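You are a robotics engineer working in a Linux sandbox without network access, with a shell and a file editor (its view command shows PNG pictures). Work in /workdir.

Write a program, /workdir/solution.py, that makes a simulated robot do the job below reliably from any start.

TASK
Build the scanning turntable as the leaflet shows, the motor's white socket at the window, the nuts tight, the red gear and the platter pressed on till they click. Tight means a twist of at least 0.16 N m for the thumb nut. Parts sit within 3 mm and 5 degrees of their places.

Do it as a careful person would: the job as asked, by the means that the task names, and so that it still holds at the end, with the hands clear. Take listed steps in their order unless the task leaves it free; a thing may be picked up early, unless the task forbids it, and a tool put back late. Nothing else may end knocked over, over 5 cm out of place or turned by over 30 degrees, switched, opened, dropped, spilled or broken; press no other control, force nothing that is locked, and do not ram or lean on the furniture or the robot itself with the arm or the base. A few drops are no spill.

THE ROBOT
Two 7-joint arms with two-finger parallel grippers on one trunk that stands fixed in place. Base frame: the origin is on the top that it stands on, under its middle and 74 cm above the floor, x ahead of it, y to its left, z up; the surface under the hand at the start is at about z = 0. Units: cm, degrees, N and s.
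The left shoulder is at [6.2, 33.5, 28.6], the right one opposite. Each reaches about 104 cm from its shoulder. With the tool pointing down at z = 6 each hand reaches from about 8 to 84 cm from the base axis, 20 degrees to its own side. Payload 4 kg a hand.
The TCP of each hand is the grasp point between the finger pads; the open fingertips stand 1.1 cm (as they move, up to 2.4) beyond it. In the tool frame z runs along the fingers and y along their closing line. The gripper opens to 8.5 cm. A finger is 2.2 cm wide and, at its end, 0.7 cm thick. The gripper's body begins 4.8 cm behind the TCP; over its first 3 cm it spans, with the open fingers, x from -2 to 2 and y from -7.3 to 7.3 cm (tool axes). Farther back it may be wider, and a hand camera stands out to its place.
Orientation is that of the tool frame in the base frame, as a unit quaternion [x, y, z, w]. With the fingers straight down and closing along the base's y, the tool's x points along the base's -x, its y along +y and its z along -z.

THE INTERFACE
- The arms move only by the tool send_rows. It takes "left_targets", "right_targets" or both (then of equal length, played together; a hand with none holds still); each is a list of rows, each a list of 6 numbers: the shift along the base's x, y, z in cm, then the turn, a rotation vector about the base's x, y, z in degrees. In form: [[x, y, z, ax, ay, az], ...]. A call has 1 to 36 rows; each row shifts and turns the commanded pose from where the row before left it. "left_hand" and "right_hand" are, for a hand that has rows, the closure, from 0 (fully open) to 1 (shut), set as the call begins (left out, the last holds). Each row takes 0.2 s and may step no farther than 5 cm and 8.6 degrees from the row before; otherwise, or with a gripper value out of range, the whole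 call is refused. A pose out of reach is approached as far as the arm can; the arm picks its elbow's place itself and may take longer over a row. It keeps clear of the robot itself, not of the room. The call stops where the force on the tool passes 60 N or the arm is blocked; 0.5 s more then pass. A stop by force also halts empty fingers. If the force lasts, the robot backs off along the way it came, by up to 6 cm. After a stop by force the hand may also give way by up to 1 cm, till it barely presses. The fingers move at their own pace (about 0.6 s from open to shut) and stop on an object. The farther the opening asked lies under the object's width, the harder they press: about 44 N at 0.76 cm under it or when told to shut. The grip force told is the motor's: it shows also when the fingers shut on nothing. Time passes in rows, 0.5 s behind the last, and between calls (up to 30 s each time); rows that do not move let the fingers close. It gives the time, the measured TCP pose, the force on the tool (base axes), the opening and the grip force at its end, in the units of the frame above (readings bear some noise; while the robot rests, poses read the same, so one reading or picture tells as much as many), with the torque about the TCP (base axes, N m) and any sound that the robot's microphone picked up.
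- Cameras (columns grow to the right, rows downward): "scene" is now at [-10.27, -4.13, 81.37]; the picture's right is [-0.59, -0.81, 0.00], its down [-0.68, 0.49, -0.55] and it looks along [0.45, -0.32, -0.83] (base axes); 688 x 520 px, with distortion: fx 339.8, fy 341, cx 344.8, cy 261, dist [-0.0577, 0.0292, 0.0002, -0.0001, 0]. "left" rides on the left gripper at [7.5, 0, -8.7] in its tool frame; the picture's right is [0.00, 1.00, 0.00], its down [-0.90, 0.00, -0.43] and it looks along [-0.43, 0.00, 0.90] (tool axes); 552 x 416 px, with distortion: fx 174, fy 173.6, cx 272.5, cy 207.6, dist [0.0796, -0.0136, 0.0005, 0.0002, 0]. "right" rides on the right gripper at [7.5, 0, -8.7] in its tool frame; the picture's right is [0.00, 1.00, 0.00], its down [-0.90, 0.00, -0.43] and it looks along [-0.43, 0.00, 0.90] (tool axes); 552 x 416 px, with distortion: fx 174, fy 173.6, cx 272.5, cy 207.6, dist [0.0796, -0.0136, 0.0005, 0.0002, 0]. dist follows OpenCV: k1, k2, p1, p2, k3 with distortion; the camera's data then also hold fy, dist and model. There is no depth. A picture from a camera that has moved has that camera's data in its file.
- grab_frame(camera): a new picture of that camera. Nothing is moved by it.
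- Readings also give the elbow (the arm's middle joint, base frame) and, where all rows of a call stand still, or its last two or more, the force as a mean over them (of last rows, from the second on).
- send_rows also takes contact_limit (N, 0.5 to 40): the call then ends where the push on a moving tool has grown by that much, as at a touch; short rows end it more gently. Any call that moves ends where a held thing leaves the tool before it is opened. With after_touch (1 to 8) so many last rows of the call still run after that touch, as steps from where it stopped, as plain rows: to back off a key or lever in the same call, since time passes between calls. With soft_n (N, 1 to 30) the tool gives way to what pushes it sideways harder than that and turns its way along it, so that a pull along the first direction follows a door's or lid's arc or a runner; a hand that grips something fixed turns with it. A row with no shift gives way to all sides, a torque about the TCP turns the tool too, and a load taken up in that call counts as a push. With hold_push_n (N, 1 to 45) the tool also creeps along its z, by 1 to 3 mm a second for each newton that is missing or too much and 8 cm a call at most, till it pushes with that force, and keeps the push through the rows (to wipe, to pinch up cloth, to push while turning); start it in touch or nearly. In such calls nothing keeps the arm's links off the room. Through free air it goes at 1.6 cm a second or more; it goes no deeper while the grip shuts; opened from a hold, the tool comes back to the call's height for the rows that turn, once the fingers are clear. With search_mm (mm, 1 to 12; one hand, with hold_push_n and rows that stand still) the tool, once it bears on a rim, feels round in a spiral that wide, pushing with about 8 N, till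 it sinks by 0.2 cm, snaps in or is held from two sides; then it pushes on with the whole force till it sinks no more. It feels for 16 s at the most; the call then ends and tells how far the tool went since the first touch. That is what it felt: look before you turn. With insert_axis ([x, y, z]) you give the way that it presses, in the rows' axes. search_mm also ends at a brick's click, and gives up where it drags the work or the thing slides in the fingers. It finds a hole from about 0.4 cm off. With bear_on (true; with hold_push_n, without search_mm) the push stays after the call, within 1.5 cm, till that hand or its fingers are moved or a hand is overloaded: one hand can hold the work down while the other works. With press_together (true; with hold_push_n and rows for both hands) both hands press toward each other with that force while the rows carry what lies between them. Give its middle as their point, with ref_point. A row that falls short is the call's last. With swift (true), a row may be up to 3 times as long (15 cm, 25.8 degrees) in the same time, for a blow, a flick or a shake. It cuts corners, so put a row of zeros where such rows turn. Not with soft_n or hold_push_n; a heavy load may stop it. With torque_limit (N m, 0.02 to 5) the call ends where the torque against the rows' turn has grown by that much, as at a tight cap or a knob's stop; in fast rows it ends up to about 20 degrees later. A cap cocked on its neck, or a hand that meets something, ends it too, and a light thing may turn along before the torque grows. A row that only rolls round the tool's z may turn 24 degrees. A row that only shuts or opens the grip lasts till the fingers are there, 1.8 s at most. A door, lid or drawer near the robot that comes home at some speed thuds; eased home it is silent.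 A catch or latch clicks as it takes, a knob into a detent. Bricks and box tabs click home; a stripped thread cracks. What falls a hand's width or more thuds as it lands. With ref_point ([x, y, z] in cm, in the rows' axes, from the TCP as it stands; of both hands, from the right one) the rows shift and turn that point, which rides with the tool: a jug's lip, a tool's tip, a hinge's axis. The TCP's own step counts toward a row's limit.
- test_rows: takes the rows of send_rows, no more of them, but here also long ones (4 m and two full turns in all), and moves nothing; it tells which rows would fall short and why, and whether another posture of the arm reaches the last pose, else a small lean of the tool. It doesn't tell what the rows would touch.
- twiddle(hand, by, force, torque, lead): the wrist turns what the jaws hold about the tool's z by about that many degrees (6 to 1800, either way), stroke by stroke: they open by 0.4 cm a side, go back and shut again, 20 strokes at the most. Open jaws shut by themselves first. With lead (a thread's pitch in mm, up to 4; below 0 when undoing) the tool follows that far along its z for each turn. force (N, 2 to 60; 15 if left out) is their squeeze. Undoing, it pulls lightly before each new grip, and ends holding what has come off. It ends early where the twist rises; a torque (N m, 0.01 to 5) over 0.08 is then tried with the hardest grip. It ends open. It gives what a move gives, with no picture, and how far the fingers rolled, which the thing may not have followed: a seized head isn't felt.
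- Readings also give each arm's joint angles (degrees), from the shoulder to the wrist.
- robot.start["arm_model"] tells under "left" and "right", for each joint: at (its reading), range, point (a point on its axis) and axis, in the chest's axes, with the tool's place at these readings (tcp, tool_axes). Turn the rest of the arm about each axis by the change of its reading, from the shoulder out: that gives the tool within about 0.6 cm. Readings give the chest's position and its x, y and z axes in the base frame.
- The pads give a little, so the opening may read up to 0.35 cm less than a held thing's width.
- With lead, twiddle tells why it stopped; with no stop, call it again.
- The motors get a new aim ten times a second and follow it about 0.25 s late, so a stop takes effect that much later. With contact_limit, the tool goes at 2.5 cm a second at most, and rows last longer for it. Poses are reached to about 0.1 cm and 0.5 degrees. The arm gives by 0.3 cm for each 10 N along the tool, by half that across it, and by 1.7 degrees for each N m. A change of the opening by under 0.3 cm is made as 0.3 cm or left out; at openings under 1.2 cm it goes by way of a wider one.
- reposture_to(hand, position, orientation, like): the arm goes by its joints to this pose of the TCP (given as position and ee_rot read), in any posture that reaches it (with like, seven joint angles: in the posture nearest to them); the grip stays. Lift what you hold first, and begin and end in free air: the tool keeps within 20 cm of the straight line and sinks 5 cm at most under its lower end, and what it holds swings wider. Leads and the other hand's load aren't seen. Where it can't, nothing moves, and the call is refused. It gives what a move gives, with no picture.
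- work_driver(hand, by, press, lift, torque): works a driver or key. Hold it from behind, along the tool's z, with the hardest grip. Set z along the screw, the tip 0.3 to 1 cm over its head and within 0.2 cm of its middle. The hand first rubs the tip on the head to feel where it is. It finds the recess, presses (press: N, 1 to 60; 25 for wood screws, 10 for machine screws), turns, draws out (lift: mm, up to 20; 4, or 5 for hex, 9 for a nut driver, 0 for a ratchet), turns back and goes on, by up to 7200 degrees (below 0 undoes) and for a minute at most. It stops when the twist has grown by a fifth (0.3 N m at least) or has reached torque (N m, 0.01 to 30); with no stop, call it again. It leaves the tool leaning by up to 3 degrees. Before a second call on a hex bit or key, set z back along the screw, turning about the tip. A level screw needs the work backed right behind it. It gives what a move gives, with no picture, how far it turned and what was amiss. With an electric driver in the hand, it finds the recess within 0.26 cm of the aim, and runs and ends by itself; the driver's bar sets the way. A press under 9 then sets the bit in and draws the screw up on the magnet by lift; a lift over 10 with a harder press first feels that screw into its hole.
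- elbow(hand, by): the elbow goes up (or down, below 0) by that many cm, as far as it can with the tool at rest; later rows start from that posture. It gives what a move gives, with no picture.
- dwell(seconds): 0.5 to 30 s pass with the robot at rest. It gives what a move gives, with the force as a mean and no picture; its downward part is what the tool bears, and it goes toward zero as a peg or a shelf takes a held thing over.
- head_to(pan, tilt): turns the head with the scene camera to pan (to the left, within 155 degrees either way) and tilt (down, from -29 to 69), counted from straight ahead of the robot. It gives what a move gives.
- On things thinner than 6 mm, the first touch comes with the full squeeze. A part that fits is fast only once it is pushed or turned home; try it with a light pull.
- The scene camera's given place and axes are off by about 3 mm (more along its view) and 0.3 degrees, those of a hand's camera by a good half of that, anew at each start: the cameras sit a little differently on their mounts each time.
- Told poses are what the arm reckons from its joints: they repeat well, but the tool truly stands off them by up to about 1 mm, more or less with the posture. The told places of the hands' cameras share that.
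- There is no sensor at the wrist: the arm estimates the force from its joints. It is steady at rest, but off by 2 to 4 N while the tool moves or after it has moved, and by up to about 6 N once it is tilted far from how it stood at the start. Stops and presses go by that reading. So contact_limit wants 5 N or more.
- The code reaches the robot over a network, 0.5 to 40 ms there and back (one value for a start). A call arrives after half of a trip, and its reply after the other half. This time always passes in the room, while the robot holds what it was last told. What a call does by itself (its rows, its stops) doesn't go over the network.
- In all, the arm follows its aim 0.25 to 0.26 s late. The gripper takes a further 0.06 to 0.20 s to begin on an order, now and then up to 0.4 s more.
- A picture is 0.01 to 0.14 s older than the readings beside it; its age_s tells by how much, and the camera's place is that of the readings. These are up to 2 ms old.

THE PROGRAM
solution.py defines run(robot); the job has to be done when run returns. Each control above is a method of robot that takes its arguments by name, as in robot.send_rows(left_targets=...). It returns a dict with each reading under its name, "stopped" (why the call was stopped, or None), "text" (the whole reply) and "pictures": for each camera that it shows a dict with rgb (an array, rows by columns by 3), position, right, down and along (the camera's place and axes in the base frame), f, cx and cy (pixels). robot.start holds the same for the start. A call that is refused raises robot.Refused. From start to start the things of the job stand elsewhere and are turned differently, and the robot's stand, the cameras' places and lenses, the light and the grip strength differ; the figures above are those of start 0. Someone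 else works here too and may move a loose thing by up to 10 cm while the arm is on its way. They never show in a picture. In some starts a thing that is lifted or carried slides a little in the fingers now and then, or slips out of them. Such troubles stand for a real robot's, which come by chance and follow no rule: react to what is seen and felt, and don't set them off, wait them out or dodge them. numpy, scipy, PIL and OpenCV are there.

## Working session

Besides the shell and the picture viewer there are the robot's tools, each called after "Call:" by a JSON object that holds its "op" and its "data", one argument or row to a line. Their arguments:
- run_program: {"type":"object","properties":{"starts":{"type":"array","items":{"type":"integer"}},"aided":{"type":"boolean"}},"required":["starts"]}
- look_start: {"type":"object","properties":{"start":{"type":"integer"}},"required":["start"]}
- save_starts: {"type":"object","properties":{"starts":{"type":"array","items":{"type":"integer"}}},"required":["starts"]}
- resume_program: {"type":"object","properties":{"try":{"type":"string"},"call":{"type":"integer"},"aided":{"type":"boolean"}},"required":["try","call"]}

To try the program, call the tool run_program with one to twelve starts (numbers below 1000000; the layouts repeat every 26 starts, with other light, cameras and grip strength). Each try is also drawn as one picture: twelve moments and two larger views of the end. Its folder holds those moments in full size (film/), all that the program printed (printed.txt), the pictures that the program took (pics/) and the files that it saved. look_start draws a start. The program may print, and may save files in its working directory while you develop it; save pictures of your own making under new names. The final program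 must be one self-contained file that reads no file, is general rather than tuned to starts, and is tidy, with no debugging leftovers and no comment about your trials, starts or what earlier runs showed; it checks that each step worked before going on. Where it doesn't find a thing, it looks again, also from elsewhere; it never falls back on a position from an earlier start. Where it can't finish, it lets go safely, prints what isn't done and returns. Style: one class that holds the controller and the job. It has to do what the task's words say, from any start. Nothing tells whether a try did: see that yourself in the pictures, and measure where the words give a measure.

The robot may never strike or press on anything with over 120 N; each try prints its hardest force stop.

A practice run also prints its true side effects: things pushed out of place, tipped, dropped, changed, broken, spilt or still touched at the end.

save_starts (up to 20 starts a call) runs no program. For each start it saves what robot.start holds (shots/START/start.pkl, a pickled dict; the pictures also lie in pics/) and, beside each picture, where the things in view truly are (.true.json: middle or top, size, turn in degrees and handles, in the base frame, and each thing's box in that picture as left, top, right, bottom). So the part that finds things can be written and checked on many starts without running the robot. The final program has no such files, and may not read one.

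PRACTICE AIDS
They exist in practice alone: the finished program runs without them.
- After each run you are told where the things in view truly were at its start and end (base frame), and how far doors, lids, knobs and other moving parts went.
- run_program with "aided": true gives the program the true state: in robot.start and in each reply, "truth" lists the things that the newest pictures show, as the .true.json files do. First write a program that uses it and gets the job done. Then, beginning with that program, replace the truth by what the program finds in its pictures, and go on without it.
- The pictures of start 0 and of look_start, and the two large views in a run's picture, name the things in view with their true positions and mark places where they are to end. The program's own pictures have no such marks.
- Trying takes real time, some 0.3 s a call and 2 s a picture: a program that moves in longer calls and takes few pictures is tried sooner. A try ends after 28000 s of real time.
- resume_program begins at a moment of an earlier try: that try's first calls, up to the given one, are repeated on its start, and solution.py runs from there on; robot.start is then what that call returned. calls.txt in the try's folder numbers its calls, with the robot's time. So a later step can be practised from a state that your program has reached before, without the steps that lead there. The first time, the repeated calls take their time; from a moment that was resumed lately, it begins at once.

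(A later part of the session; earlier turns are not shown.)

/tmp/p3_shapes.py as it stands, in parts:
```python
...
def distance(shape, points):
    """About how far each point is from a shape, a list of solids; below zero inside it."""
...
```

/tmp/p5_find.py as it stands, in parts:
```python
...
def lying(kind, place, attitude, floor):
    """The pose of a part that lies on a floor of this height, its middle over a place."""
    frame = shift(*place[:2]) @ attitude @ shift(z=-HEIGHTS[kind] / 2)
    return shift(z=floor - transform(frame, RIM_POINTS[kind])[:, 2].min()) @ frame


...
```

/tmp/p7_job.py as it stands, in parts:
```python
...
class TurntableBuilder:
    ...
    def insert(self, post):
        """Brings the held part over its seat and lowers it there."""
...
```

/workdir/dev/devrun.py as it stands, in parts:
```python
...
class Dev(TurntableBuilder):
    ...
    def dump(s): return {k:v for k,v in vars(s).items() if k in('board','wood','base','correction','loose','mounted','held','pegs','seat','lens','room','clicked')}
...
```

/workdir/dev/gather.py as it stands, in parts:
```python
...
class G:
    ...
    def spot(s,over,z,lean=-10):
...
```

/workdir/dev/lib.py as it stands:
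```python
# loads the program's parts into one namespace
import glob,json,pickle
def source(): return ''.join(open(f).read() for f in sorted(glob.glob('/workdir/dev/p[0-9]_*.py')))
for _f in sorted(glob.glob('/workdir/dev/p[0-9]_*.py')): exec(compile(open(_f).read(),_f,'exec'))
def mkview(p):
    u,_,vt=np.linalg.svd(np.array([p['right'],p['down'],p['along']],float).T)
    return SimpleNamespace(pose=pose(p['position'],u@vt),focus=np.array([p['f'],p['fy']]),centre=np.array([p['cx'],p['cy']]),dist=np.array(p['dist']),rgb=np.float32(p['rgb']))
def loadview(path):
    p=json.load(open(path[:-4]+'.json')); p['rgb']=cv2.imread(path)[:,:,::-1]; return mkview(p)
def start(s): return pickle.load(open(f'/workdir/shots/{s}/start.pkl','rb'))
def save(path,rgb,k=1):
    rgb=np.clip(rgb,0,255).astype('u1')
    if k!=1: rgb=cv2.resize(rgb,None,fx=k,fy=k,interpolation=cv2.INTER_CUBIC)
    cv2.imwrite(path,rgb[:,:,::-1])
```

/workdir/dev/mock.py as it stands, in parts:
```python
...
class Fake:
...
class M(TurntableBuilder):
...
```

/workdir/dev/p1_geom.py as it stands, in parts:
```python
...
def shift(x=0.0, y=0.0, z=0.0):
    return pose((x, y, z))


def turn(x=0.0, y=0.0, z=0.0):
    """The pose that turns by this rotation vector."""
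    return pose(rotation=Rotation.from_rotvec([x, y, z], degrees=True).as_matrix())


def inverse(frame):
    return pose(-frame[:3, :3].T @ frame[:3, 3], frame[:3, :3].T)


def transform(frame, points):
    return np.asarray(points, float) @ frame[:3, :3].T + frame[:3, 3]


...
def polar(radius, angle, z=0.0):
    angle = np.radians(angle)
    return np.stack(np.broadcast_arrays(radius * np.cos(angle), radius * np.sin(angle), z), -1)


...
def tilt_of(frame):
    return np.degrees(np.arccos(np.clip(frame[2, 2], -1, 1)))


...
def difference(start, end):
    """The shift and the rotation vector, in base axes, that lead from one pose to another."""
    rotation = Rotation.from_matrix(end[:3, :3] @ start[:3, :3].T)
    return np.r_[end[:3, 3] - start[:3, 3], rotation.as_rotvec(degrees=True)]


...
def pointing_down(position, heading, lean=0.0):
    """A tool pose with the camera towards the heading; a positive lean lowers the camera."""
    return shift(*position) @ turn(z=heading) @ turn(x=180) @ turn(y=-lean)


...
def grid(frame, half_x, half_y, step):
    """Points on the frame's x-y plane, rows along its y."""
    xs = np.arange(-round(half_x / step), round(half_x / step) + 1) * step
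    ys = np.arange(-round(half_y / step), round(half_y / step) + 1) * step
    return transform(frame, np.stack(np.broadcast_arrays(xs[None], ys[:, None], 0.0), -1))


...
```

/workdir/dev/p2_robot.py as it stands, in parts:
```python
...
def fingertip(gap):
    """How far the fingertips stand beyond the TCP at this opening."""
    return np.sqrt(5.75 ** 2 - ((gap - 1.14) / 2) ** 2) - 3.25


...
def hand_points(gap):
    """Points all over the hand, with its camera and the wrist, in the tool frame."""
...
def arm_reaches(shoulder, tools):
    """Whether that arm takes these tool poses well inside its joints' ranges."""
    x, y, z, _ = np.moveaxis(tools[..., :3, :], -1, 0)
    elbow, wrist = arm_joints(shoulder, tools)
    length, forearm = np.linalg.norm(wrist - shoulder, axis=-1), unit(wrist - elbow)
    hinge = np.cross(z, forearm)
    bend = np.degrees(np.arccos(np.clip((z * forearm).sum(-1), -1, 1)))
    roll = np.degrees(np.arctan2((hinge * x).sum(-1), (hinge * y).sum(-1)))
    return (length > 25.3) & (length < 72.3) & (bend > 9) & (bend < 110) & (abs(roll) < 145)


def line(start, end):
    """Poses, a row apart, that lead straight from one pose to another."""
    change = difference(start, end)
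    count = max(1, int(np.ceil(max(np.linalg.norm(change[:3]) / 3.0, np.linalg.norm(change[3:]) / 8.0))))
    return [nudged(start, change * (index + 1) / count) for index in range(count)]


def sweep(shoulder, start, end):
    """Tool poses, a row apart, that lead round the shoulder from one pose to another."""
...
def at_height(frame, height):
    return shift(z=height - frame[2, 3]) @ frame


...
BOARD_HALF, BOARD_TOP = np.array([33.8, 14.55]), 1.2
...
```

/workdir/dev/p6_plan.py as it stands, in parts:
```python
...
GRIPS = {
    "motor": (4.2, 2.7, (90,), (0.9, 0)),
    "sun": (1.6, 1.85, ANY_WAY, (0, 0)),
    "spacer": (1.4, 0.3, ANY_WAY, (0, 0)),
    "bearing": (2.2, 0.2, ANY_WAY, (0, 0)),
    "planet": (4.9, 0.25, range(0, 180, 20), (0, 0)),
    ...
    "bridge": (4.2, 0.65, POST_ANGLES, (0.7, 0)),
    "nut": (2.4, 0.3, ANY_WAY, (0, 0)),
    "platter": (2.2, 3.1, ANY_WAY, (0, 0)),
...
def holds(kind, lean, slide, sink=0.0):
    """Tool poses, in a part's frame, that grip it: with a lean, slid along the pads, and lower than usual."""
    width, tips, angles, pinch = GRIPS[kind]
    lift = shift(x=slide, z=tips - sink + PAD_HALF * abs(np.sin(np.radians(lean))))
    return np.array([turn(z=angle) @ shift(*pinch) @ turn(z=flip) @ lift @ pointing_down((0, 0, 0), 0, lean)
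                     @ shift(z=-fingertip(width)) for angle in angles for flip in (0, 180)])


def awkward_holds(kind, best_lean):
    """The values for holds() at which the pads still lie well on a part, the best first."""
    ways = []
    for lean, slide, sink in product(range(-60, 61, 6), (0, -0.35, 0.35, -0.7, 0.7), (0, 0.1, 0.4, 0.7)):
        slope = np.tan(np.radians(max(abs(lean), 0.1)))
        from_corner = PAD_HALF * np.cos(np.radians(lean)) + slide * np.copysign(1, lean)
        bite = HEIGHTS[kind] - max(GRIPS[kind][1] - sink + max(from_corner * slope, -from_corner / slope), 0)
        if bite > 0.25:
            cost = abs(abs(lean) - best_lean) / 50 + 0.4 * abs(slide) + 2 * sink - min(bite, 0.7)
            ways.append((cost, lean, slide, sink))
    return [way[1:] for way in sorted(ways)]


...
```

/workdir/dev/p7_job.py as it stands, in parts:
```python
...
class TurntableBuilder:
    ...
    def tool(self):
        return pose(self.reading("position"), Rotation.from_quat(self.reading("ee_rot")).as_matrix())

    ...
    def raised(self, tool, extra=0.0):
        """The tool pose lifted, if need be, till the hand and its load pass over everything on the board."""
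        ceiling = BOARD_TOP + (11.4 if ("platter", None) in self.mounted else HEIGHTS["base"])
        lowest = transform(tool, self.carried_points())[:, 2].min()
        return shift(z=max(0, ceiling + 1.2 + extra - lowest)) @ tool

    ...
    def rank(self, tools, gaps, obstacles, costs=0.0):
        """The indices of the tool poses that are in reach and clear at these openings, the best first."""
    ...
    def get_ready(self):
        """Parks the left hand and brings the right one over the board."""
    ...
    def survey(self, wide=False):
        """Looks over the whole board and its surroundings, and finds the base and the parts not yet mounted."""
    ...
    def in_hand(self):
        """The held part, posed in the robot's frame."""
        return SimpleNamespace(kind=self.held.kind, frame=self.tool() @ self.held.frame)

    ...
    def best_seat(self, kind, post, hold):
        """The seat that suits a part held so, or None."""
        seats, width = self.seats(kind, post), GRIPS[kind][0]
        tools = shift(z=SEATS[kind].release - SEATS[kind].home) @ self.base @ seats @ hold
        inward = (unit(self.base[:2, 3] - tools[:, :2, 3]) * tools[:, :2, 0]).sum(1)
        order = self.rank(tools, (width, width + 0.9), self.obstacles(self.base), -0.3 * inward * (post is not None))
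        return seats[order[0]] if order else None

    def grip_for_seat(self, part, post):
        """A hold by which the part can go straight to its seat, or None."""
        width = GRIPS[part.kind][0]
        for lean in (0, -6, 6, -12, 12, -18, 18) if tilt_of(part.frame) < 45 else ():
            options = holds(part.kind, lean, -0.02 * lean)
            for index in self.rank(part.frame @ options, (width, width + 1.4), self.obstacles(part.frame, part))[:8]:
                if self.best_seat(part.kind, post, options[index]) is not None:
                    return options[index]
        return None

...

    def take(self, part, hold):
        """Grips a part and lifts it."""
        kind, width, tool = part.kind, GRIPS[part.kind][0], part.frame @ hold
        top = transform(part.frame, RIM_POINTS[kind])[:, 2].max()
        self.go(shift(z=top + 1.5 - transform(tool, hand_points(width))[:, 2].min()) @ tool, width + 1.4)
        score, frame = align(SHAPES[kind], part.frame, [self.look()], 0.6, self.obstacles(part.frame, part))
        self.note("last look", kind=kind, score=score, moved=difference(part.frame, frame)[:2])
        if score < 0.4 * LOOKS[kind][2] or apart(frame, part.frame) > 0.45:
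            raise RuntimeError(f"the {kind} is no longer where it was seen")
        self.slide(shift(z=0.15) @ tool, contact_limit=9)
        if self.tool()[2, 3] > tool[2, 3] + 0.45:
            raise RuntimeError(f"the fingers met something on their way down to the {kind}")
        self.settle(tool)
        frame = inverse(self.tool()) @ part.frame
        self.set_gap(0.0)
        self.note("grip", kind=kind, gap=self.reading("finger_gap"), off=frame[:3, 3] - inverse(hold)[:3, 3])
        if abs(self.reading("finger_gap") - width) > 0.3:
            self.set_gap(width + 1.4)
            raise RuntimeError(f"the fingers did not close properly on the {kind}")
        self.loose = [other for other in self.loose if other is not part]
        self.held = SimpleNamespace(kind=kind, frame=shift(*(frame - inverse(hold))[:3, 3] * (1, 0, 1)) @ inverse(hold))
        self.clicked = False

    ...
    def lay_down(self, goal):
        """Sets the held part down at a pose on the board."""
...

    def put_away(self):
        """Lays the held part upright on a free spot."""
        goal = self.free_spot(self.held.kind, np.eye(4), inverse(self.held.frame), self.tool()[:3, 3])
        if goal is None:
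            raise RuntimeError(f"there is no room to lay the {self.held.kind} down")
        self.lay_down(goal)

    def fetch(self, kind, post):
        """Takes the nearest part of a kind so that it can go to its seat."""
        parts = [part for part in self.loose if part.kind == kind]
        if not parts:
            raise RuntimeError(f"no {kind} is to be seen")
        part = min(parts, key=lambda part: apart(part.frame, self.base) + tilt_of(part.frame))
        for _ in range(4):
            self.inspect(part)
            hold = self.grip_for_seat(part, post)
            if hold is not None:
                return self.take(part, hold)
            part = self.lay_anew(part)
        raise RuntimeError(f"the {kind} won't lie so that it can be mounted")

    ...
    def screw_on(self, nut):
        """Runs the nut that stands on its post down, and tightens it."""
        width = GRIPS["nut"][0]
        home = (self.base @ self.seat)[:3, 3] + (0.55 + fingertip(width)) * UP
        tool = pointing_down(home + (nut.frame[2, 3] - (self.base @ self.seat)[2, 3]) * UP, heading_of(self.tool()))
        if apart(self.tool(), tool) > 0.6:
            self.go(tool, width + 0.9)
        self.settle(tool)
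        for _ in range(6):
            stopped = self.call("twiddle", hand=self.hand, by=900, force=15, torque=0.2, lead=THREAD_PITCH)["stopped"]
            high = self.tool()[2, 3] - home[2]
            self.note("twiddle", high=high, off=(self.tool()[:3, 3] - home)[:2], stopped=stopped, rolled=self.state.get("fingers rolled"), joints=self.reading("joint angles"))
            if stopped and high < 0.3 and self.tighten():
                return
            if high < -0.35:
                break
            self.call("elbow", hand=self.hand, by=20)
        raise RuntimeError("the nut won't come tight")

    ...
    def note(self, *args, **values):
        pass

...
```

```bash
cd /workdir/dev; python3 - <<'E'
def sub(path,old,new,cnt=1):
    s=open(path).read(); assert s.count(old)>=1,(path,old); open(path,'w').write(s.replace(old,new,cnt))
sub('p6_plan.py','"nut": (2.4, 0.3,','"nut": (2.4, 0.55,')
sub('p6_plan.py','(0, 0.1, 0.4, 0.7))','(0, -0.25, 0.1, 0.4, 0.7))')
sub('p6_plan.py','+ 2 * sink -','+ 1.5 * abs(sink) -')
sub('p2_robot.py','abs(roll) < 145','abs(roll) < 152')
sub('p7_job.py','(0.55 + fingertip(width))','(GRIPS["nut"][1] + fingertip(width))')
sub('p7_job.py','width = GRIPS["nut"][0]\n        home = (self.base @ self.seat)[:3, 3] + (GRIPS["nut"][1] +','width, tips = GRIPS["nut"][:2]\n        home = (self.base @ self.seat)[:3, 3] + (tips +')
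s=open('p7_job.py').read()
def cut(s,start,end,new):
    a=s.index(start); b=s.index(end,a); return s[:a]+new+s[b:]
s=cut(s,'    def grip_for_seat','    def take','''    def grip_for_seat(self, part, frame, post):
        """A hold by which the part, if it lies at this pose, can go straight to its seat; or None."""
        width, obstacles = GRIPS[part.kind][0], self.obstacles(frame, part)
        for lean in (0, -6, 6, -12, 12, -18, 18) if tilt_of(frame) < 45 else ():
            options = holds(part.kind, lean, -0.02 * lean)
            for index in self.rank(frame @ options, (width, width + 1.4), obstacles)[:8]:
                if self.best_seat(part.kind, post, options[index]) is not None:
                    return options[index]
        return None

    def free_spots(self, part, attitude, hold):
        """Poses on free parts of the board at which a part held so can be let go in this attitude."""
        kind, width, obstacles = part.kind, GRIPS[part.kind][0], self.obstacles(self.board, part)
        lowest = transform(lying(kind, UP, attitude, 0) @ hold, hand_points(width))[:, 2].min()
        places = grid(self.board, *BOARD_HALF - RADII[kind] - 1.5, 2.0).reshape(-1, 3)
        room = distance(obstacles, places + np.array([0.5, 1.2, 2.0])[:, None, None] * UP).min(0) - RADII[kind]
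        cost = (0.1 * np.linalg.norm(places - part.frame[:3, 3], axis=1) + 3 * np.maximum(4 - room, 0)
                + 0.3 * abs(np.linalg.norm(places - self.shoulders[self.hand], axis=1) - 55))
        usable = [index for index in np.argsort(cost) if room[index] > 1 and lowest > -0.6]
        for place in places[usable[:60:6]]:
            goals = np.array([lying(kind, place, turn(z=yaw) @ attitude, BOARD_TOP + max(0.15 - lowest, 0))
                              for yaw in range(0, 360, 15)])
            order = self.rank(goals @ hold, (width, width + 0.9), obstacles)
            if tilt_of(attitude) > 45:  # it has to be taken again from the other side
                order = [index for index in order if (index + len(goals) // 2) % len(goals) in order]
            yield from goals[order]

    def lay_anew(self, part, post):
        """Takes a part as it lies and lays it upright within easy reach; one upside down goes on its side first."""
        kind, width = part.kind, GRIPS[part.kind][0]
        flipped, obstacles = tilt_of(part.frame) > 120, self.obstacles(part.frame, part)
        up = shift(z=HEIGHTS[kind]) @ turn(x=180) if flipped else np.eye(4)
        for way in awkward_holds(kind, 45 * (tilt_of(part.frame) > 60)):
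            options = up @ holds(kind, *way)
            for hold in options[self.rank(part.frame @ options, (width, width + 1.4), obstacles)[:2]]:
                attitudes = [turn(*angle * hold[:3, 1]) for angle in ((90, -90) if flipped else (0,))]
                for goal in self.free_spots(part, min(attitudes, key=lambda turned: (turned @ hold)[2, 2]), hold):
                    if flipped or self.grip_for_seat(part, goal, post) is not None:
                        self.note("relay", way=way, pick=part.frame @ hold, put=goal @ hold)
                        self.take(part, hold)
                        return self.lay_down(goal)
        raise RuntimeError(f"the {kind} lies where the hand can't take it")

''')
s=cut(s,'    def put_away','    def fetch','''    def put_away(self):
        """Lays the held part upright on a free spot."""
        for goal in self.free_spots(self.in_hand(), np.eye(4), inverse(self.held.frame)):
            return self.lay_down(goal)
        raise RuntimeError(f"there is no room to lay the {self.held.kind} down")

''')
s=s.replace('self.grip_for_seat(part, post)','self.grip_for_seat(part, part.frame, post)').replace('self.lay_anew(part)','self.lay_anew(part, post)')
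open('p7_job.py','w').write(s)
E
cat > t14.py <<'E'
from mock import *
st=21
r=Fake(st); r.bad=[]; j=M(r); r.job=j; j.st=st; j.leans=[]; j.kind='-'
j.get_ready(); j.survey(); j.loose=[p for p in j.loose if p.kind in('nut','platter')]
part=[p for p in j.loose if tilt_of(p.frame)>100][0]; print(part.frame.round(2))
up=shift(z=1.4)@turn(x=180)
for way in awkward_holds('nut',45)[:14]:
    o=up@holds('nut',*way); order=j.rank(part.frame@o,(2.4,3.8),j.obstacles(part.frame,part))
    n=None
    if order:
        hold=o[order[0]]; att=min([turn(*a*hold[:3,1]) for a in(90,-90)],key=lambda t:(t@hold)[2,2])
        n=len(list(j.free_spots(part,att,hold))),transform(lying('nut',UP,att,0)@hold,hand_points(2.4))[:,2].min()
    print(way,len(order),n)
E
python3 t14.py
```

```text
[[  1.    0.    0.   40. ]
 [  0.   -1.   -0.  -36.1]
 [  0.    0.   -1.    1.4]
 [  0.    0.    0.    1. ]]
(-48, 0.7, 0) 0 None
(-42, 0.7, 0) 0 None
(42, -0.7, 0) 15 (2, np.float64(-0.31764207383746523))
(48, -0.7, 0) 10 (2, np.float64(-0.23622643280707578))
(-54, 0.7, 0) 0 None
(-36, 0.7, 0) 0 None
(36, -0.7, 0) 15 (2, np.float64(-0.39010145962477316))
(54, -0.7, 0) 0 None
(-42, 0.35, 0) 0 None
(42, -0.35, 0) 13 (2, np.float64(0.03235792616253441))
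(-48, 0.35, 0) 0 None
(48, -0.35, 0) 10 (2, np.float64(0.11377356719292386))
(-48, 0.7, 0.1) 0 None
(-42, 0.7, 0.1) 0 None
```

```bash
cd /workdir/dev; (python3 mock.py 21 15 19 16 > /tmp/m1.txt 2>&1 &  python3 mock.py 6 14 3 8 > /tmp/m2.txt 2>&1; wait); cat /tmp/m1.txt /tmp/m2.txt | grep -v "is built" | cut -c1-200; cat > ../solution.py <<'E'
import sys; sys.path.insert(0,'/workdir/dev')
import devrun
def run(robot): devrun.run(robot)
E
```

```text
layout 21
    nut 1 ['reach23.9', 'reach24.0', 'reach24.3'] 8
nut: the nut lies where the hand can't take it
    nut TROUBLE what=the nut lies where the hand can't take it
Stopped: the nut could not be mounted. Not mounted: nut, platter.
   pl6 ri12 nu6 233s cpu37
layout 15
    motor relay way=[6.00 0.00 0.00] pick=[29.64 -29.73 6.30 yaw2.0 tilt174] put=[51.08 -28.03 6.30 yaw-15.0 tilt174]
    nut relay way=[0.00 -0.35 0.00] pick=[34.78 -35.55 3.02 yaw86.0 tilt180] put=[51.23 -32.20 4.22 yaw-0.0 tilt180]
   mo6 mo12 ri12 br6 257s cpu10
layout 19
    motor relay way=[0.00 0.00 0.00] pick=[31.60 -29.10 6.19 yaw-0.0 tilt180] put=[50.13 -26.77 6.19 yaw-15.0 tilt180]
    planet relay way=[-36.00 0.70 0.00] pick=[78.94 -22.50 3.72 yaw0.0 tilt169] put=[50.85 -27.56 3.86 yaw75.0 tilt144]
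   mo12 pl11 ri12 nu28 nu27 252s cpu10
layout 16
   pl6 pl6 pl6 ri12 nu18 nu39 250s cpu9
layout 6
    planet relay way=[-24.00 -0.35 0.00] pick=[78.28 -32.41 3.85 yaw-80.9 tilt175] put=[68.28 -27.22 3.89 yaw10.0 tilt156]
   pl5 ri12 nu28 258s cpu10
layout 14
    planet relay way=[-30.00 0.35 0.00] pick=[78.93 -30.90 3.74 yaw0.0 tilt173] put=[68.78 -26.81 3.89 yaw-15.0 tilt150]
   pl12 pl7 ri12 nu29 261s cpu9
layout 3
    planet relay way=[-30.00 0.35 0.00] pick=[79.09 -27.33 3.71 yaw-0.3 tilt172] put=[68.99 -28.64 3.89 yaw-15.0 tilt150]
    nut relay way=[-54.00 0.35 0.00] pick=[44.87 -37.09 2.84 yaw-90.5 tilt144] put=[52.00 -33.79 4.09 yaw105.0 tilt126]
   pl12 pl8 ri12 nu36 260s cpu10
layout 8
    planet relay way=[-36.00 0.70 0.00] pick=[79.16 -12.80 3.61 yaw16.7 tilt163] put=[48.90 -26.07 3.86 yaw80.0 tilt144]
    nut relay way=[-48.00 0.35 0.00] pick=[41.80 -36.82 2.68 yaw-90.0 tilt138] put=[51.00 -32.98 4.22 yaw90.0 tilt132]
   pl17 ri12 nu42 260s cpu10
```

```bash
cd /workdir/dev; cat >> devrun.py <<'E'
def start_number():
    import os,re
    m=re.search(r'start(\d+)',os.getcwd()); return int(m.group(1)) if m else -1
def reach_test(robot):
    d=Dev(robot); d.get_ready(); sh=d.shoulders['right']; out={}
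    d.go(pointing_down(sh+polar(48,10,-12),10))
    for r in (35,45,55,65):
        for roll in range(-150,181,30):
            for lean in (-54,-42,-30,42,54):
                T=at_height(pointing_down(sh+polar(r,10),10+roll,lean),4); over=d.raised(T)
                way=[d.tool()]+sweep(sh,d.tool(),over)+line(over,T)
                if len(way)>37: way=way[::2]+[way[-1]]
                try: x=robot.test_rows(right_targets=[difference(a,b).tolist() for a,b in zip(way,way[1:])])
                except robot.Refused as e: x={'text':'REFUSED '+str(e)}
                out[r,roll,lean]=(x,bool(arm_reaches(sh,T)),bool(arm_reaches(sh,over)),len(way)-1)
    pickle.dump(out,open('reach.pkl','wb'))
E
cat > ../solution.py <<'E'
import sys,os; sys.path.insert(0,'/workdir/dev')
import devrun
def run(robot):
    print(os.getcwd())
    if devrun.start_number()==53: return devrun.reach_test(robot)
    devrun.run(robot)
E
head -3 ../runs/016_start55/calls.txt; grep -rn "getcwd" ../runs/*/solution.py | head -2
```

```text
1 4.2 s send_rows
2 12.2 s reposture_to
3 13.7 s send_rows
../runs/003_start0/solution.py:2:print(os.getcwd(), os.listdir('.'), os.path.exists('/workdir/dev/base.py'))
```

Call:
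{"op": "run_program", "data": {
  "starts": [52,53,55,54,64,71,72],
  "aided": true
}}

```text
start 52: the program ran to its end; ended at 636 s after 563 calls; force stops 0; side effects: none; picture: runs/017_start52/film.png
truly, at the start (base frame, cm): turntable base middle [46.7, -16.7, 5.6], turned 0.0 degrees; turntable motor middle [34.5, -28.7, 4.3], turned 90.0 degrees; nylon spacer middle [59.2, -28.7, 2.1], turned 0.0 degrees; planet bearing middle [64.5, -28.7, 2.4], turned 0.0 degrees; planet gear middle [78.0, -32.7, 1.8], turned -118.0 degrees; nylon spacer middle [59.2, -23.9, 2.1], turned 0.0 degrees; planet bearing middle [64.5, -23.9, 2.4], turned 0.0 degrees; planet gear middle [71.7, -20.6, 1.8], turned 0.0 degrees; nylon spacer middle [59.2, -19.1, 2.1], turned 0.0 degrees; planet bearing middle [64.5, -19.1, 2.4], turned 0.0 degrees; planet gear middle [73.1, -9.9, 1.8], turned 90.0 degrees; ring gear middle [21.0, -25.5, 2.3], turned 0.0 degrees; gear bridge middle [61.7, -10.6, 1.9], turned 0.0 degrees; sun gear middle [34.9, -22.2, 2.6], turned 0.0 degrees; thumb nut middle [34.9, -36.7, 0.7], turned 65.0 degrees; thumb nut middle [45.1, -28.3, 1.9], turned -177.0 degrees
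truly, at the end (base frame, cm): turntable base middle [46.5, -17.0, 5.6], turned 0.0 degrees; turntable motor middle [46.5, -17.3, 5.5], turned -1.0 degrees; nylon spacer middle [49.7, -18.9, 6.2], turned -2.0 degrees; planet bearing middle [49.8, -18.8, 7.0], turned 121.0 degrees; planet gear middle [49.8, -18.8, 7.3], turned -135.0 degrees; nylon spacer middle [43.3, -18.9, 6.2], turned 1.0 degrees; planet bearing middle [43.3, -18.9, 7.0], turned 1.0 degrees; planet gear middle [46.5, -13.2, 7.3], turned -96.0 degrees; nylon spacer middle [46.5, -13.3, 6.2], turned -103.0 degrees; planet bearing middle [46.5, -13.3, 7.1], turned -91.0 degrees; planet gear middle [43.3, -18.9, 7.3], turned 83.0 degrees; ring gear middle [46.5, -16.9, 7.7], turned 25.0 degrees; gear bridge middle [61.7, -10.6, 1.9], turned 0.0 degrees; sun gear middle [46.5, -17.0, 7.8], turned -3.0 degrees; thumb nut middle [34.9, -36.7, 0.7], turned 65.0 degrees; thumb nut middle [45.1, -28.3, 1.9], turned -177.0 degrees
/workdir/runs/017_start52
ring: the ring did not go onto its seat
ring: the ring is not seen at its place
ring: the ring is no longer where it was seen
ring: the ring is no longer where it was seen
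ring: the ring is no longer where it was seen
ring: the ring is no longer where it was seen
ring: the ring slipped out of the fingers
Stopped: the ring could not be mounted. Not mounted: ring, bridge, nut, nut, nut, platter.

start 53: the program ran to its end; ended at 26 s after 245 calls; force stops 0; side effects: none; picture: runs/017_start53/film.png
truly, at the start (base frame, cm): turntable base middle [44.9, -14.9, 5.6], turned 4.0 degrees; turntable motor middle [32.7, -36.4, 3.1], turned -108.0 degrees; nylon spacer middle [57.8, -28.4, 2.1], turned 1.0 degrees; planet bearing middle [63.1, -28.3, 2.4], turned 1.0 degrees; planet gear middle [72.3, -31.6, 1.8], turned -143.0 degrees; nylon spacer middle [57.7, -23.6, 2.1], turned 1.0 degrees; planet bearing middle [63.0, -23.5, 2.4], turned 1.0 degrees; planet gear middle [74.0, -22.2, 1.8], turned 129.0 degrees; nylon spacer middle [57.7, -18.8, 2.1], turned 1.0 degrees; planet bearing middle [63.0, -18.7, 2.4], turned 1.0 degrees; planet gear middle [72.6, -9.5, 1.8], turned -13.0 degrees; ring gear middle [19.5, -25.5, 2.3], turned 1.0 degrees; gear bridge middle [60.1, -10.2, 1.9], turned 1.0 degrees; sun gear middle [33.4, -22.1, 2.6], turned 1.0 degrees; thumb nut middle [38.5, -36.6, 0.7], turned -25.0 degrees; thumb nut middle [41.6, -28.4, 1.9], turned -105.0 degrees
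truly, at the end (base frame, cm): turntable base middle [44.9, -14.9, 5.6], turned 4.0 degrees; turntable motor middle [32.7, -36.4, 3.1], turned -108.0 degrees; nylon spacer middle [57.8, -28.4, 2.1], turned 1.0 degrees; planet bearing middle [63.1, -28.3, 2.4], turned 1.0 degrees; planet gear middle [72.3, -31.6, 1.8], turned -143.0 degrees; nylon spacer middle [57.7, -23.6, 2.1], turned 1.0 degrees; planet bearing middle [63.0, -23.5, 2.4], turned 1.0 degrees; planet gear middle [74.0, -22.2, 1.8], turned 129.0 degrees; nylon spacer middle [57.7, -18.8, 2.1], turned 1.0 degrees; planet bearing middle [63.0, -18.7, 2.4], turned 1.0 degrees; planet gear middle [72.6, -9.5, 1.8], turned -13.0 degrees; ring gear middle [19.5, -25.5, 2.3], turned 1.0 degrees; gear bridge middle [60.1, -10.2, 1.9], turned 1.0 degrees; sun gear middle [33.4, -22.1, 2.6], turned 1.0 degrees; thumb nut middle [38.5, -36.6, 0.7], turned -25.0 degrees; thumb nut middle [41.6, -28.4, 1.9], turned -105.0 degrees
/workdir/runs/017_start53

start 55: the program ran to its end; ended at 645 s after 556 calls; force stops 0; side effects: tt ring is still touched; tt ring does not stay where it was left; picture: runs/017_start55/film.png
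truly, at the start (base frame, cm): turntable base middle [45.3, -17.7, 5.6], turned -2.0 degrees; turntable motor middle [32.8, -29.3, 4.3], turned 88.0 degrees; nylon spacer middle [57.5, -30.0, 2.1], turned -2.0 degrees; planet bearing middle [62.8, -30.1, 2.4], turned -2.0 degrees; planet gear middle [79.0, -27.3, 1.5], turned -69.0 degrees; nylon spacer middle [57.6, -25.2, 2.1], turned -2.0 degrees; planet bearing middle [62.9, -25.3, 2.4], turned -2.0 degrees; planet gear middle [69.6, -24.5, 1.8], turned 159.0 degrees; nylon spacer middle [57.7, -20.4, 2.1], turned -2.0 degrees; planet bearing middle [63.0, -20.5, 2.4], turned -2.0 degrees; planet gear middle [77.7, -9.8, 1.8], turned -99.0 degrees; ring gear middle [21.0, -27.9, 2.3], turned 4.0 degrees; gear bridge middle [60.5, -11.9, 1.9], turned -2.0 degrees; sun gear middle [33.4, -22.8, 2.6], turned -2.0 degrees; thumb nut middle [39.0, -30.5, 1.9], turned -2.0 degrees; thumb nut middle [45.0, -34.9, 1.2], turned -2.0 degrees
truly, at the end (base frame, cm): turntable base middle [45.1, -17.7, 5.6], turned -2.0 degrees; turntable motor middle [45.1, -18.0, 5.5], turned -3.0 degrees; nylon spacer middle [48.3, -19.6, 6.2], turned 113.0 degrees; planet bearing middle [48.3, -19.6, 7.0], turned 132.0 degrees; planet gear middle [48.4, -19.8, 7.6], turned 78.0 degrees; nylon spacer middle [41.8, -19.4, 6.2], turned -1.0 degrees; planet bearing middle [41.8, -19.4, 7.0], turned -3.0 degrees; planet gear middle [45.3, -13.9, 7.3], turned 58.0 degrees; nylon spacer middle [45.2, -14.0, 6.2], turned -76.0 degrees; planet bearing middle [45.3, -13.9, 7.0], turned -93.0 degrees; planet gear middle [41.8, -19.6, 7.6], turned -97.0 degrees; ring gear middle [45.6, -17.6, 11.4], turned -120.0 degrees; gear bridge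 middle [60.5, -11.9, 1.9], turned -2.0 degrees; sun gear middle [45.1, -17.7, 7.8], turned -2.0 degrees; thumb nut middle [39.0, -30.5, 1.9], turned -2.0 degrees; thumb nut middle [45.0, -34.9, 1.2], turned -2.0 degrees
/workdir/runs/017_start55
ring: the ring did not go onto its seat
ring: the ring did not go onto its seat
ring: there is no room to lay the ring down
ring: the ring did not go onto its seat
ring: there is no room to lay the ring down
ring: the ring did not go onto its seat
ring: there is no room to lay the ring down
Stopped: the ring could not be mounted. Not mounted: ring, bridge, nut, nut, nut, platter.
While withdrawing: there is no room to lay the ring down

start 54: the program ran to its end; ended at 1752 s after 991 calls; force stops 0; side effects: none; picture: runs/017_start54/film.png
truly, at the start (base frame, cm): turntable base middle [41.2, 3.0, 5.6], turned 91.0 degrees; turntable motor middle [53.4, -9.1, 4.3], turned -179.0 degrees; nylon spacer middle [53.0, 15.6, 2.1], turned 91.0 degrees; planet bearing middle [52.9, 20.9, 2.4], turned 91.0 degrees; planet gear middle [52.8, 28.1, 1.8], turned 91.0 degrees; nylon spacer middle [48.2, 15.6, 2.1], turned 91.0 degrees; planet bearing middle [48.1, 20.9, 2.4], turned 91.0 degrees; planet gear middle [42.1, 28.5, 1.8], turned 22.0 degrees; nylon spacer middle [43.4, 15.5, 2.1], turned 91.0 degrees; planet bearing middle [43.3, 20.8, 2.4], turned 91.0 degrees; planet gear middle [33.2, 30.2, 1.8], turned 25.0 degrees; ring gear middle [50.4, -22.6, 2.3], turned 91.0 degrees; gear bridge middle [34.8, 17.9, 1.9], turned 91.0 degrees; sun gear middle [46.9, -8.8, 2.6], turned 91.0 degrees; thumb nut middle [62.0, -9.5, 0.7], turned 93.0 degrees; thumb nut middle [54.2, 3.2, 1.9],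 turned 91.0 degrees
truly, at the end (base frame, cm): turntable base middle [40.9, 2.9, 5.6], turned 92.0 degrees; turntable motor middle [41.2, 2.9, 5.5], turned 92.0 degrees; nylon spacer middle [42.7, 6.2, 6.2], turned 94.0 degrees; planet bearing middle [42.7, 6.3, 7.0], turned 92.0 degrees; planet gear middle [42.9, -0.2, 7.3], turned 164.0 degrees; nylon spacer middle [42.9, -0.2, 6.2], turned 138.0 degrees; planet bearing middle [42.9, -0.2, 7.0], turned 138.0 degrees; planet gear middle [37.2, 2.8, 7.3], turned -36.0 degrees; nylon spacer middle [37.2, 2.8, 6.2], turned 63.0 degrees; planet bearing middle [37.2, 2.8, 7.0], turned 48.0 degrees; planet gear middle [42.7, 6.2, 7.3], turned 24.0 degrees; ring gear middle [40.9, 2.9, 7.7], turned 119.0 degrees; gear bridge middle [40.0, 2.9, 8.0], turned 93.0 degrees; sun gear middle [41.0, 2.9, 7.8], turned 106.0 degrees; thumb nut middle [42.7, 6.2, 9.5], turned 99.0 degrees; thumb nut middle [37.2, 2.8, 9.5], turned 96.0 degrees
/workdir/runs/017_start54
bearing: the bearing is not seen at its place
bearing: the bearing is not seen at its place
ring: the ring did not go onto its seat
platter: the platter is not on its seat
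platter: the base is not to be seen
platter: the base is not to be seen
platter: the base is not to be seen
platter: the base is not to be seen
platter: the base is not to be seen
platter: the base is not to be seen
Stopped: the platter could not be mounted. Not mounted: platter.

start 64: the program ran to its end; ended at 425 s after 269 calls; force stops 0; side effects: none; picture: runs/017_start64/film.png
truly, at the start (base frame, cm): turntable base middle [36.9, -6.5, 5.6], turned 137.0 degrees; turntable motor middle [54.0, -6.1, 4.3], turned -133.0 degrees; nylon spacer middle [36.0, 10.8, 2.1], turned 137.0 degrees; planet bearing middle [32.2, 14.5, 2.4], turned 137.0 degrees; planet gear middle [23.4, 25.9, 1.8], turned 124.0 degrees; nylon spacer middle [32.7, 7.3, 2.1], turned 137.0 degrees; planet bearing middle [28.9, 11.0, 2.4], turned 137.0 degrees; planet gear middle [19.6, 16.9, 1.8], turned -138.0 degrees; nylon spacer middle [29.4, 3.8, 2.1], turned 137.0 degrees; planet bearing middle [25.6, 7.5, 2.4], turned 137.0 degrees; planet gear middle [15.7, 7.5, 1.8], turned 137.0 degrees; ring gear middle [61.7, -17.7, 2.3], turned 137.0 degrees; gear bridge middle [21.2, -2.2, 1.9], turned -140.0 degrees; sun gear middle [49.3, -10.5, 2.6], turned 137.0 degrees; thumb nut middle [53.8, 1.8, 0.7], turned -90.0 degrees; thumb nut middle [47.1, 7.3, 1.0], turned 0.0 degrees
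truly, at the end (base frame, cm): turntable base middle [36.9, -7.2, 5.6], turned 136.0 degrees; turntable motor middle [37.1, -7.0, 5.5], turned 136.0 degrees; nylon spacer middle [36.0, 10.8, 2.1], turned 137.0 degrees; planet bearing middle [32.2, 14.5, 2.4], turned 137.0 degrees; planet gear middle [23.4, 25.9, 1.8], turned 124.0 degrees; nylon spacer middle [32.7, 7.3, 2.1], turned 137.0 degrees; planet bearing middle [28.9, 11.0, 2.4], turned 137.0 degrees; planet gear middle [19.6, 16.9, 1.8], turned -138.0 degrees; nylon spacer middle [29.4, 3.8, 2.1], turned 137.0 degrees; planet bearing middle [25.6, 7.5, 2.4], turned 137.0 degrees; planet gear middle [15.7, 7.5, 1.8], turned 137.0 degrees; ring gear middle [61.7, -17.7, 2.3], turned 137.0 degrees; gear bridge middle [21.2, -2.2, 1.9], turned -140.0 degrees; sun gear middle [49.3, -10.5, 2.6], turned 137.0 degrees; thumb nut middle [53.8, 1.8, 0.7], turned -90.0 degrees; thumb nut middle [47.1, 7.3, 1.0], turned 0.0 degrees
/workdir/runs/017_start64
motor: the motor is not seen at its place
motor: no motor is to be seen
motor: no motor is to be seen
motor: no motor is to be seen
motor: no motor is to be seen
motor: no motor is to be seen
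motor: no motor is to be seen
Stopped: the motor could not be mounted. Not mounted: motor, sun, spacer, spacer, spacer, bearing, bearing, bearing, planet, planet, planet, ring, bridge, nut, nut, nut, platter.

start 71: the program ran to its end; ended at 709 s after 619 calls; force stops 0; side effects: tt ring is still touched; picture: runs/017_start71/film.png
truly, at the start (base frame, cm): turntable base middle [45.4, -12.7, 5.6], turned -91.0 degrees; turntable motor middle [32.8, -29.1, 4.3], turned 90.0 degrees; nylon spacer middle [57.5, -29.1, 2.1], turned 0.0 degrees; planet bearing middle [62.8, -29.1, 2.4], turned 0.0 degrees; planet gear middle [69.4, -26.7, 1.8], turned -125.0 degrees; nylon spacer middle [57.5, -24.3, 2.1], turned 0.0 degrees; planet bearing middle [62.8, -24.3, 2.4], turned 0.0 degrees; planet gear middle [78.6, -22.5, 1.6], turned -29.0 degrees; nylon spacer middle [57.5, -19.5, 2.1], turned 0.0 degrees; planet bearing middle [62.8, -19.5, 2.4], turned 0.0 degrees; planet gear middle [70.0, -12.7, 1.8], turned 0.0 degrees; ring gear middle [19.3, -25.9, 2.3], turned 0.0 degrees; gear bridge middle [60.0, -11.0, 1.9], turned 0.0 degrees; sun gear middle [33.2, -22.6, 2.6], turned 0.0 degrees; thumb nut middle [37.6, -34.3, 1.0], turned -71.0 degrees; thumb nut middle [45.8, -34.1, 1.0], turned -120.0 degrees
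truly, at the end (base frame, cm): turntable base middle [45.2, -12.9, 5.6], turned -91.0 degrees; turntable motor middle [45.0, -12.9, 5.5], turned -91.0 degrees; nylon spacer middle [43.3, -16.0, 6.2], turned 31.0 degrees; planet bearing middle [43.3, -16.0, 7.0], turned 31.0 degrees; planet gear middle [43.3, -9.5, 7.6], turned 163.0 degrees; nylon spacer middle [43.4, -9.6, 6.2], turned -45.0 degrees; planet bearing middle [43.5, -9.6, 7.1], turned -63.0 degrees; planet gear middle [43.2, -16.1, 7.6], turned -7.0 degrees; nylon spacer middle [49.0, -13.0, 6.2], turned 16.0 degrees; planet bearing middle [49.0, -12.9, 7.0], turned -3.0 degrees; planet gear middle [49.0, -13.0, 7.3], turned -22.0 degrees; ring gear middle [45.3, -12.9, 12.5], turned 6.0 degrees; gear bridge middle [60.0, -11.0, 1.9], turned 0.0 degrees; sun gear middle [45.3, -12.9, 7.8], turned 13.0 degrees; thumb nut middle [37.7, -34.3, 1.0], turned -71.0 degrees; thumb nut middle [45.8, -34.2, 1.0], turned -120.0 degrees
/workdir/runs/017_start71
planet: the planet is no longer where it was seen
ring: the ring is not seen at its place
ring: the ring did not go onto its seat
ring: there is no room to lay the ring down
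ring: the ring did not go onto its seat
ring: there is no room to lay the ring down
ring: the ring did not go onto its seat
ring: there is no room to lay the ring down
Stopped: the ring could not be mounted. Not mounted: ring, bridge, nut, nut, nut, platter.
While withdrawing: there is no room to lay the ring down

start 72: the program ran to its end; ended at 1892 s after 1061 calls; force stops 0; side effects: none; picture: runs/017_start72/film.png
truly, at the start (base frame, cm): turntable base middle [36.8, -5.6, 5.6], turned 135.0 degrees; turntable motor middle [56.2, 1.7, 3.1], turned 30.0 degrees; nylon spacer middle [36.5, 11.7, 2.1], turned 135.0 degrees; planet bearing middle [32.7, 15.5, 2.4], turned 135.0 degrees; planet gear middle [28.2, 23.4, 1.8], turned -158.0 degrees; nylon spacer middle [33.1, 8.3, 2.1], turned 135.0 degrees; planet bearing middle [29.3, 12.1, 2.4], turned 135.0 degrees; planet gear middle [20.5, 13.2, 1.8], turned -39.0 degrees; nylon spacer middle [29.7, 4.9, 2.1], turned 135.0 degrees; planet bearing middle [26.0, 8.7, 2.4], turned 135.0 degrees; planet gear middle [12.4, 17.6, 1.5], turned -136.0 degrees; ring gear middle [61.2, -17.5, 2.3], turned 135.0 degrees; gear bridge middle [21.9, 0.7, 1.9], turned 135.0 degrees; sun gear middle [53.8, -9.1, 2.6], turned -73.0 degrees; thumb nut middle [50.3, -0.6, 1.9], turned 135.0 degrees; thumb nut middle [43.1, 8.7, 1.9], turned -165.0 degrees
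truly, at the end (base frame, cm): turntable base middle [36.7, -5.6, 5.6], turned 134.0 degrees; turntable motor middle [36.9, -5.4, 5.5], turned 134.0 degrees; nylon spacer middle [35.8, -2.0, 6.2], turned 31.0 degrees; planet bearing middle [35.8, -1.9, 7.0], turned 14.0 degrees; planet gear middle [40.3, -6.6, 7.3], turned -56.0 degrees; nylon spacer middle [40.3, -6.6, 6.2], turned -149.0 degrees; planet bearing middle [40.3, -6.6, 7.0], turned -133.0 degrees; planet gear middle [34.1, -8.2, 7.3], turned -75.0 degrees; nylon spacer middle [34.0, -8.2, 6.2], turned 115.0 degrees; planet bearing middle [34.0, -8.2, 7.0], turned 104.0 degrees; ring gear middle [36.7, -5.6, 7.7], turned 146.0 degrees; gear bridge middle [36.0, -6.3, 8.0], turned 134.0 degrees; sun gear middle [36.7, -5.6, 7.8], turned -62.0 degrees; thumb nut middle [34.0, -8.2, 9.5], turned 136.0 degrees; thumb nut middle [40.3, -6.6, 9.5], turned -136.0 degrees; thumb nut middle [35.8, -2.0, 9.5], turned -144.0 degrees
/workdir/runs/017_start72
planet: the planet is not seen at its place
bridge: the bridge can't be brought to its seat as it is held
bridge: the bridge can't be brought to its seat as it is held
nut: the nut slipped out of the fingers
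platter: the platter is not on its seat
platter: the base is not to be seen
platter: the base is not to be seen
platter: the base is not to be seen
platter: the base is not to be seen
platter: the base is not to be seen
platter: the base is not to be seen
Stopped: the platter could not be mounted. Not mounted: platter.
```

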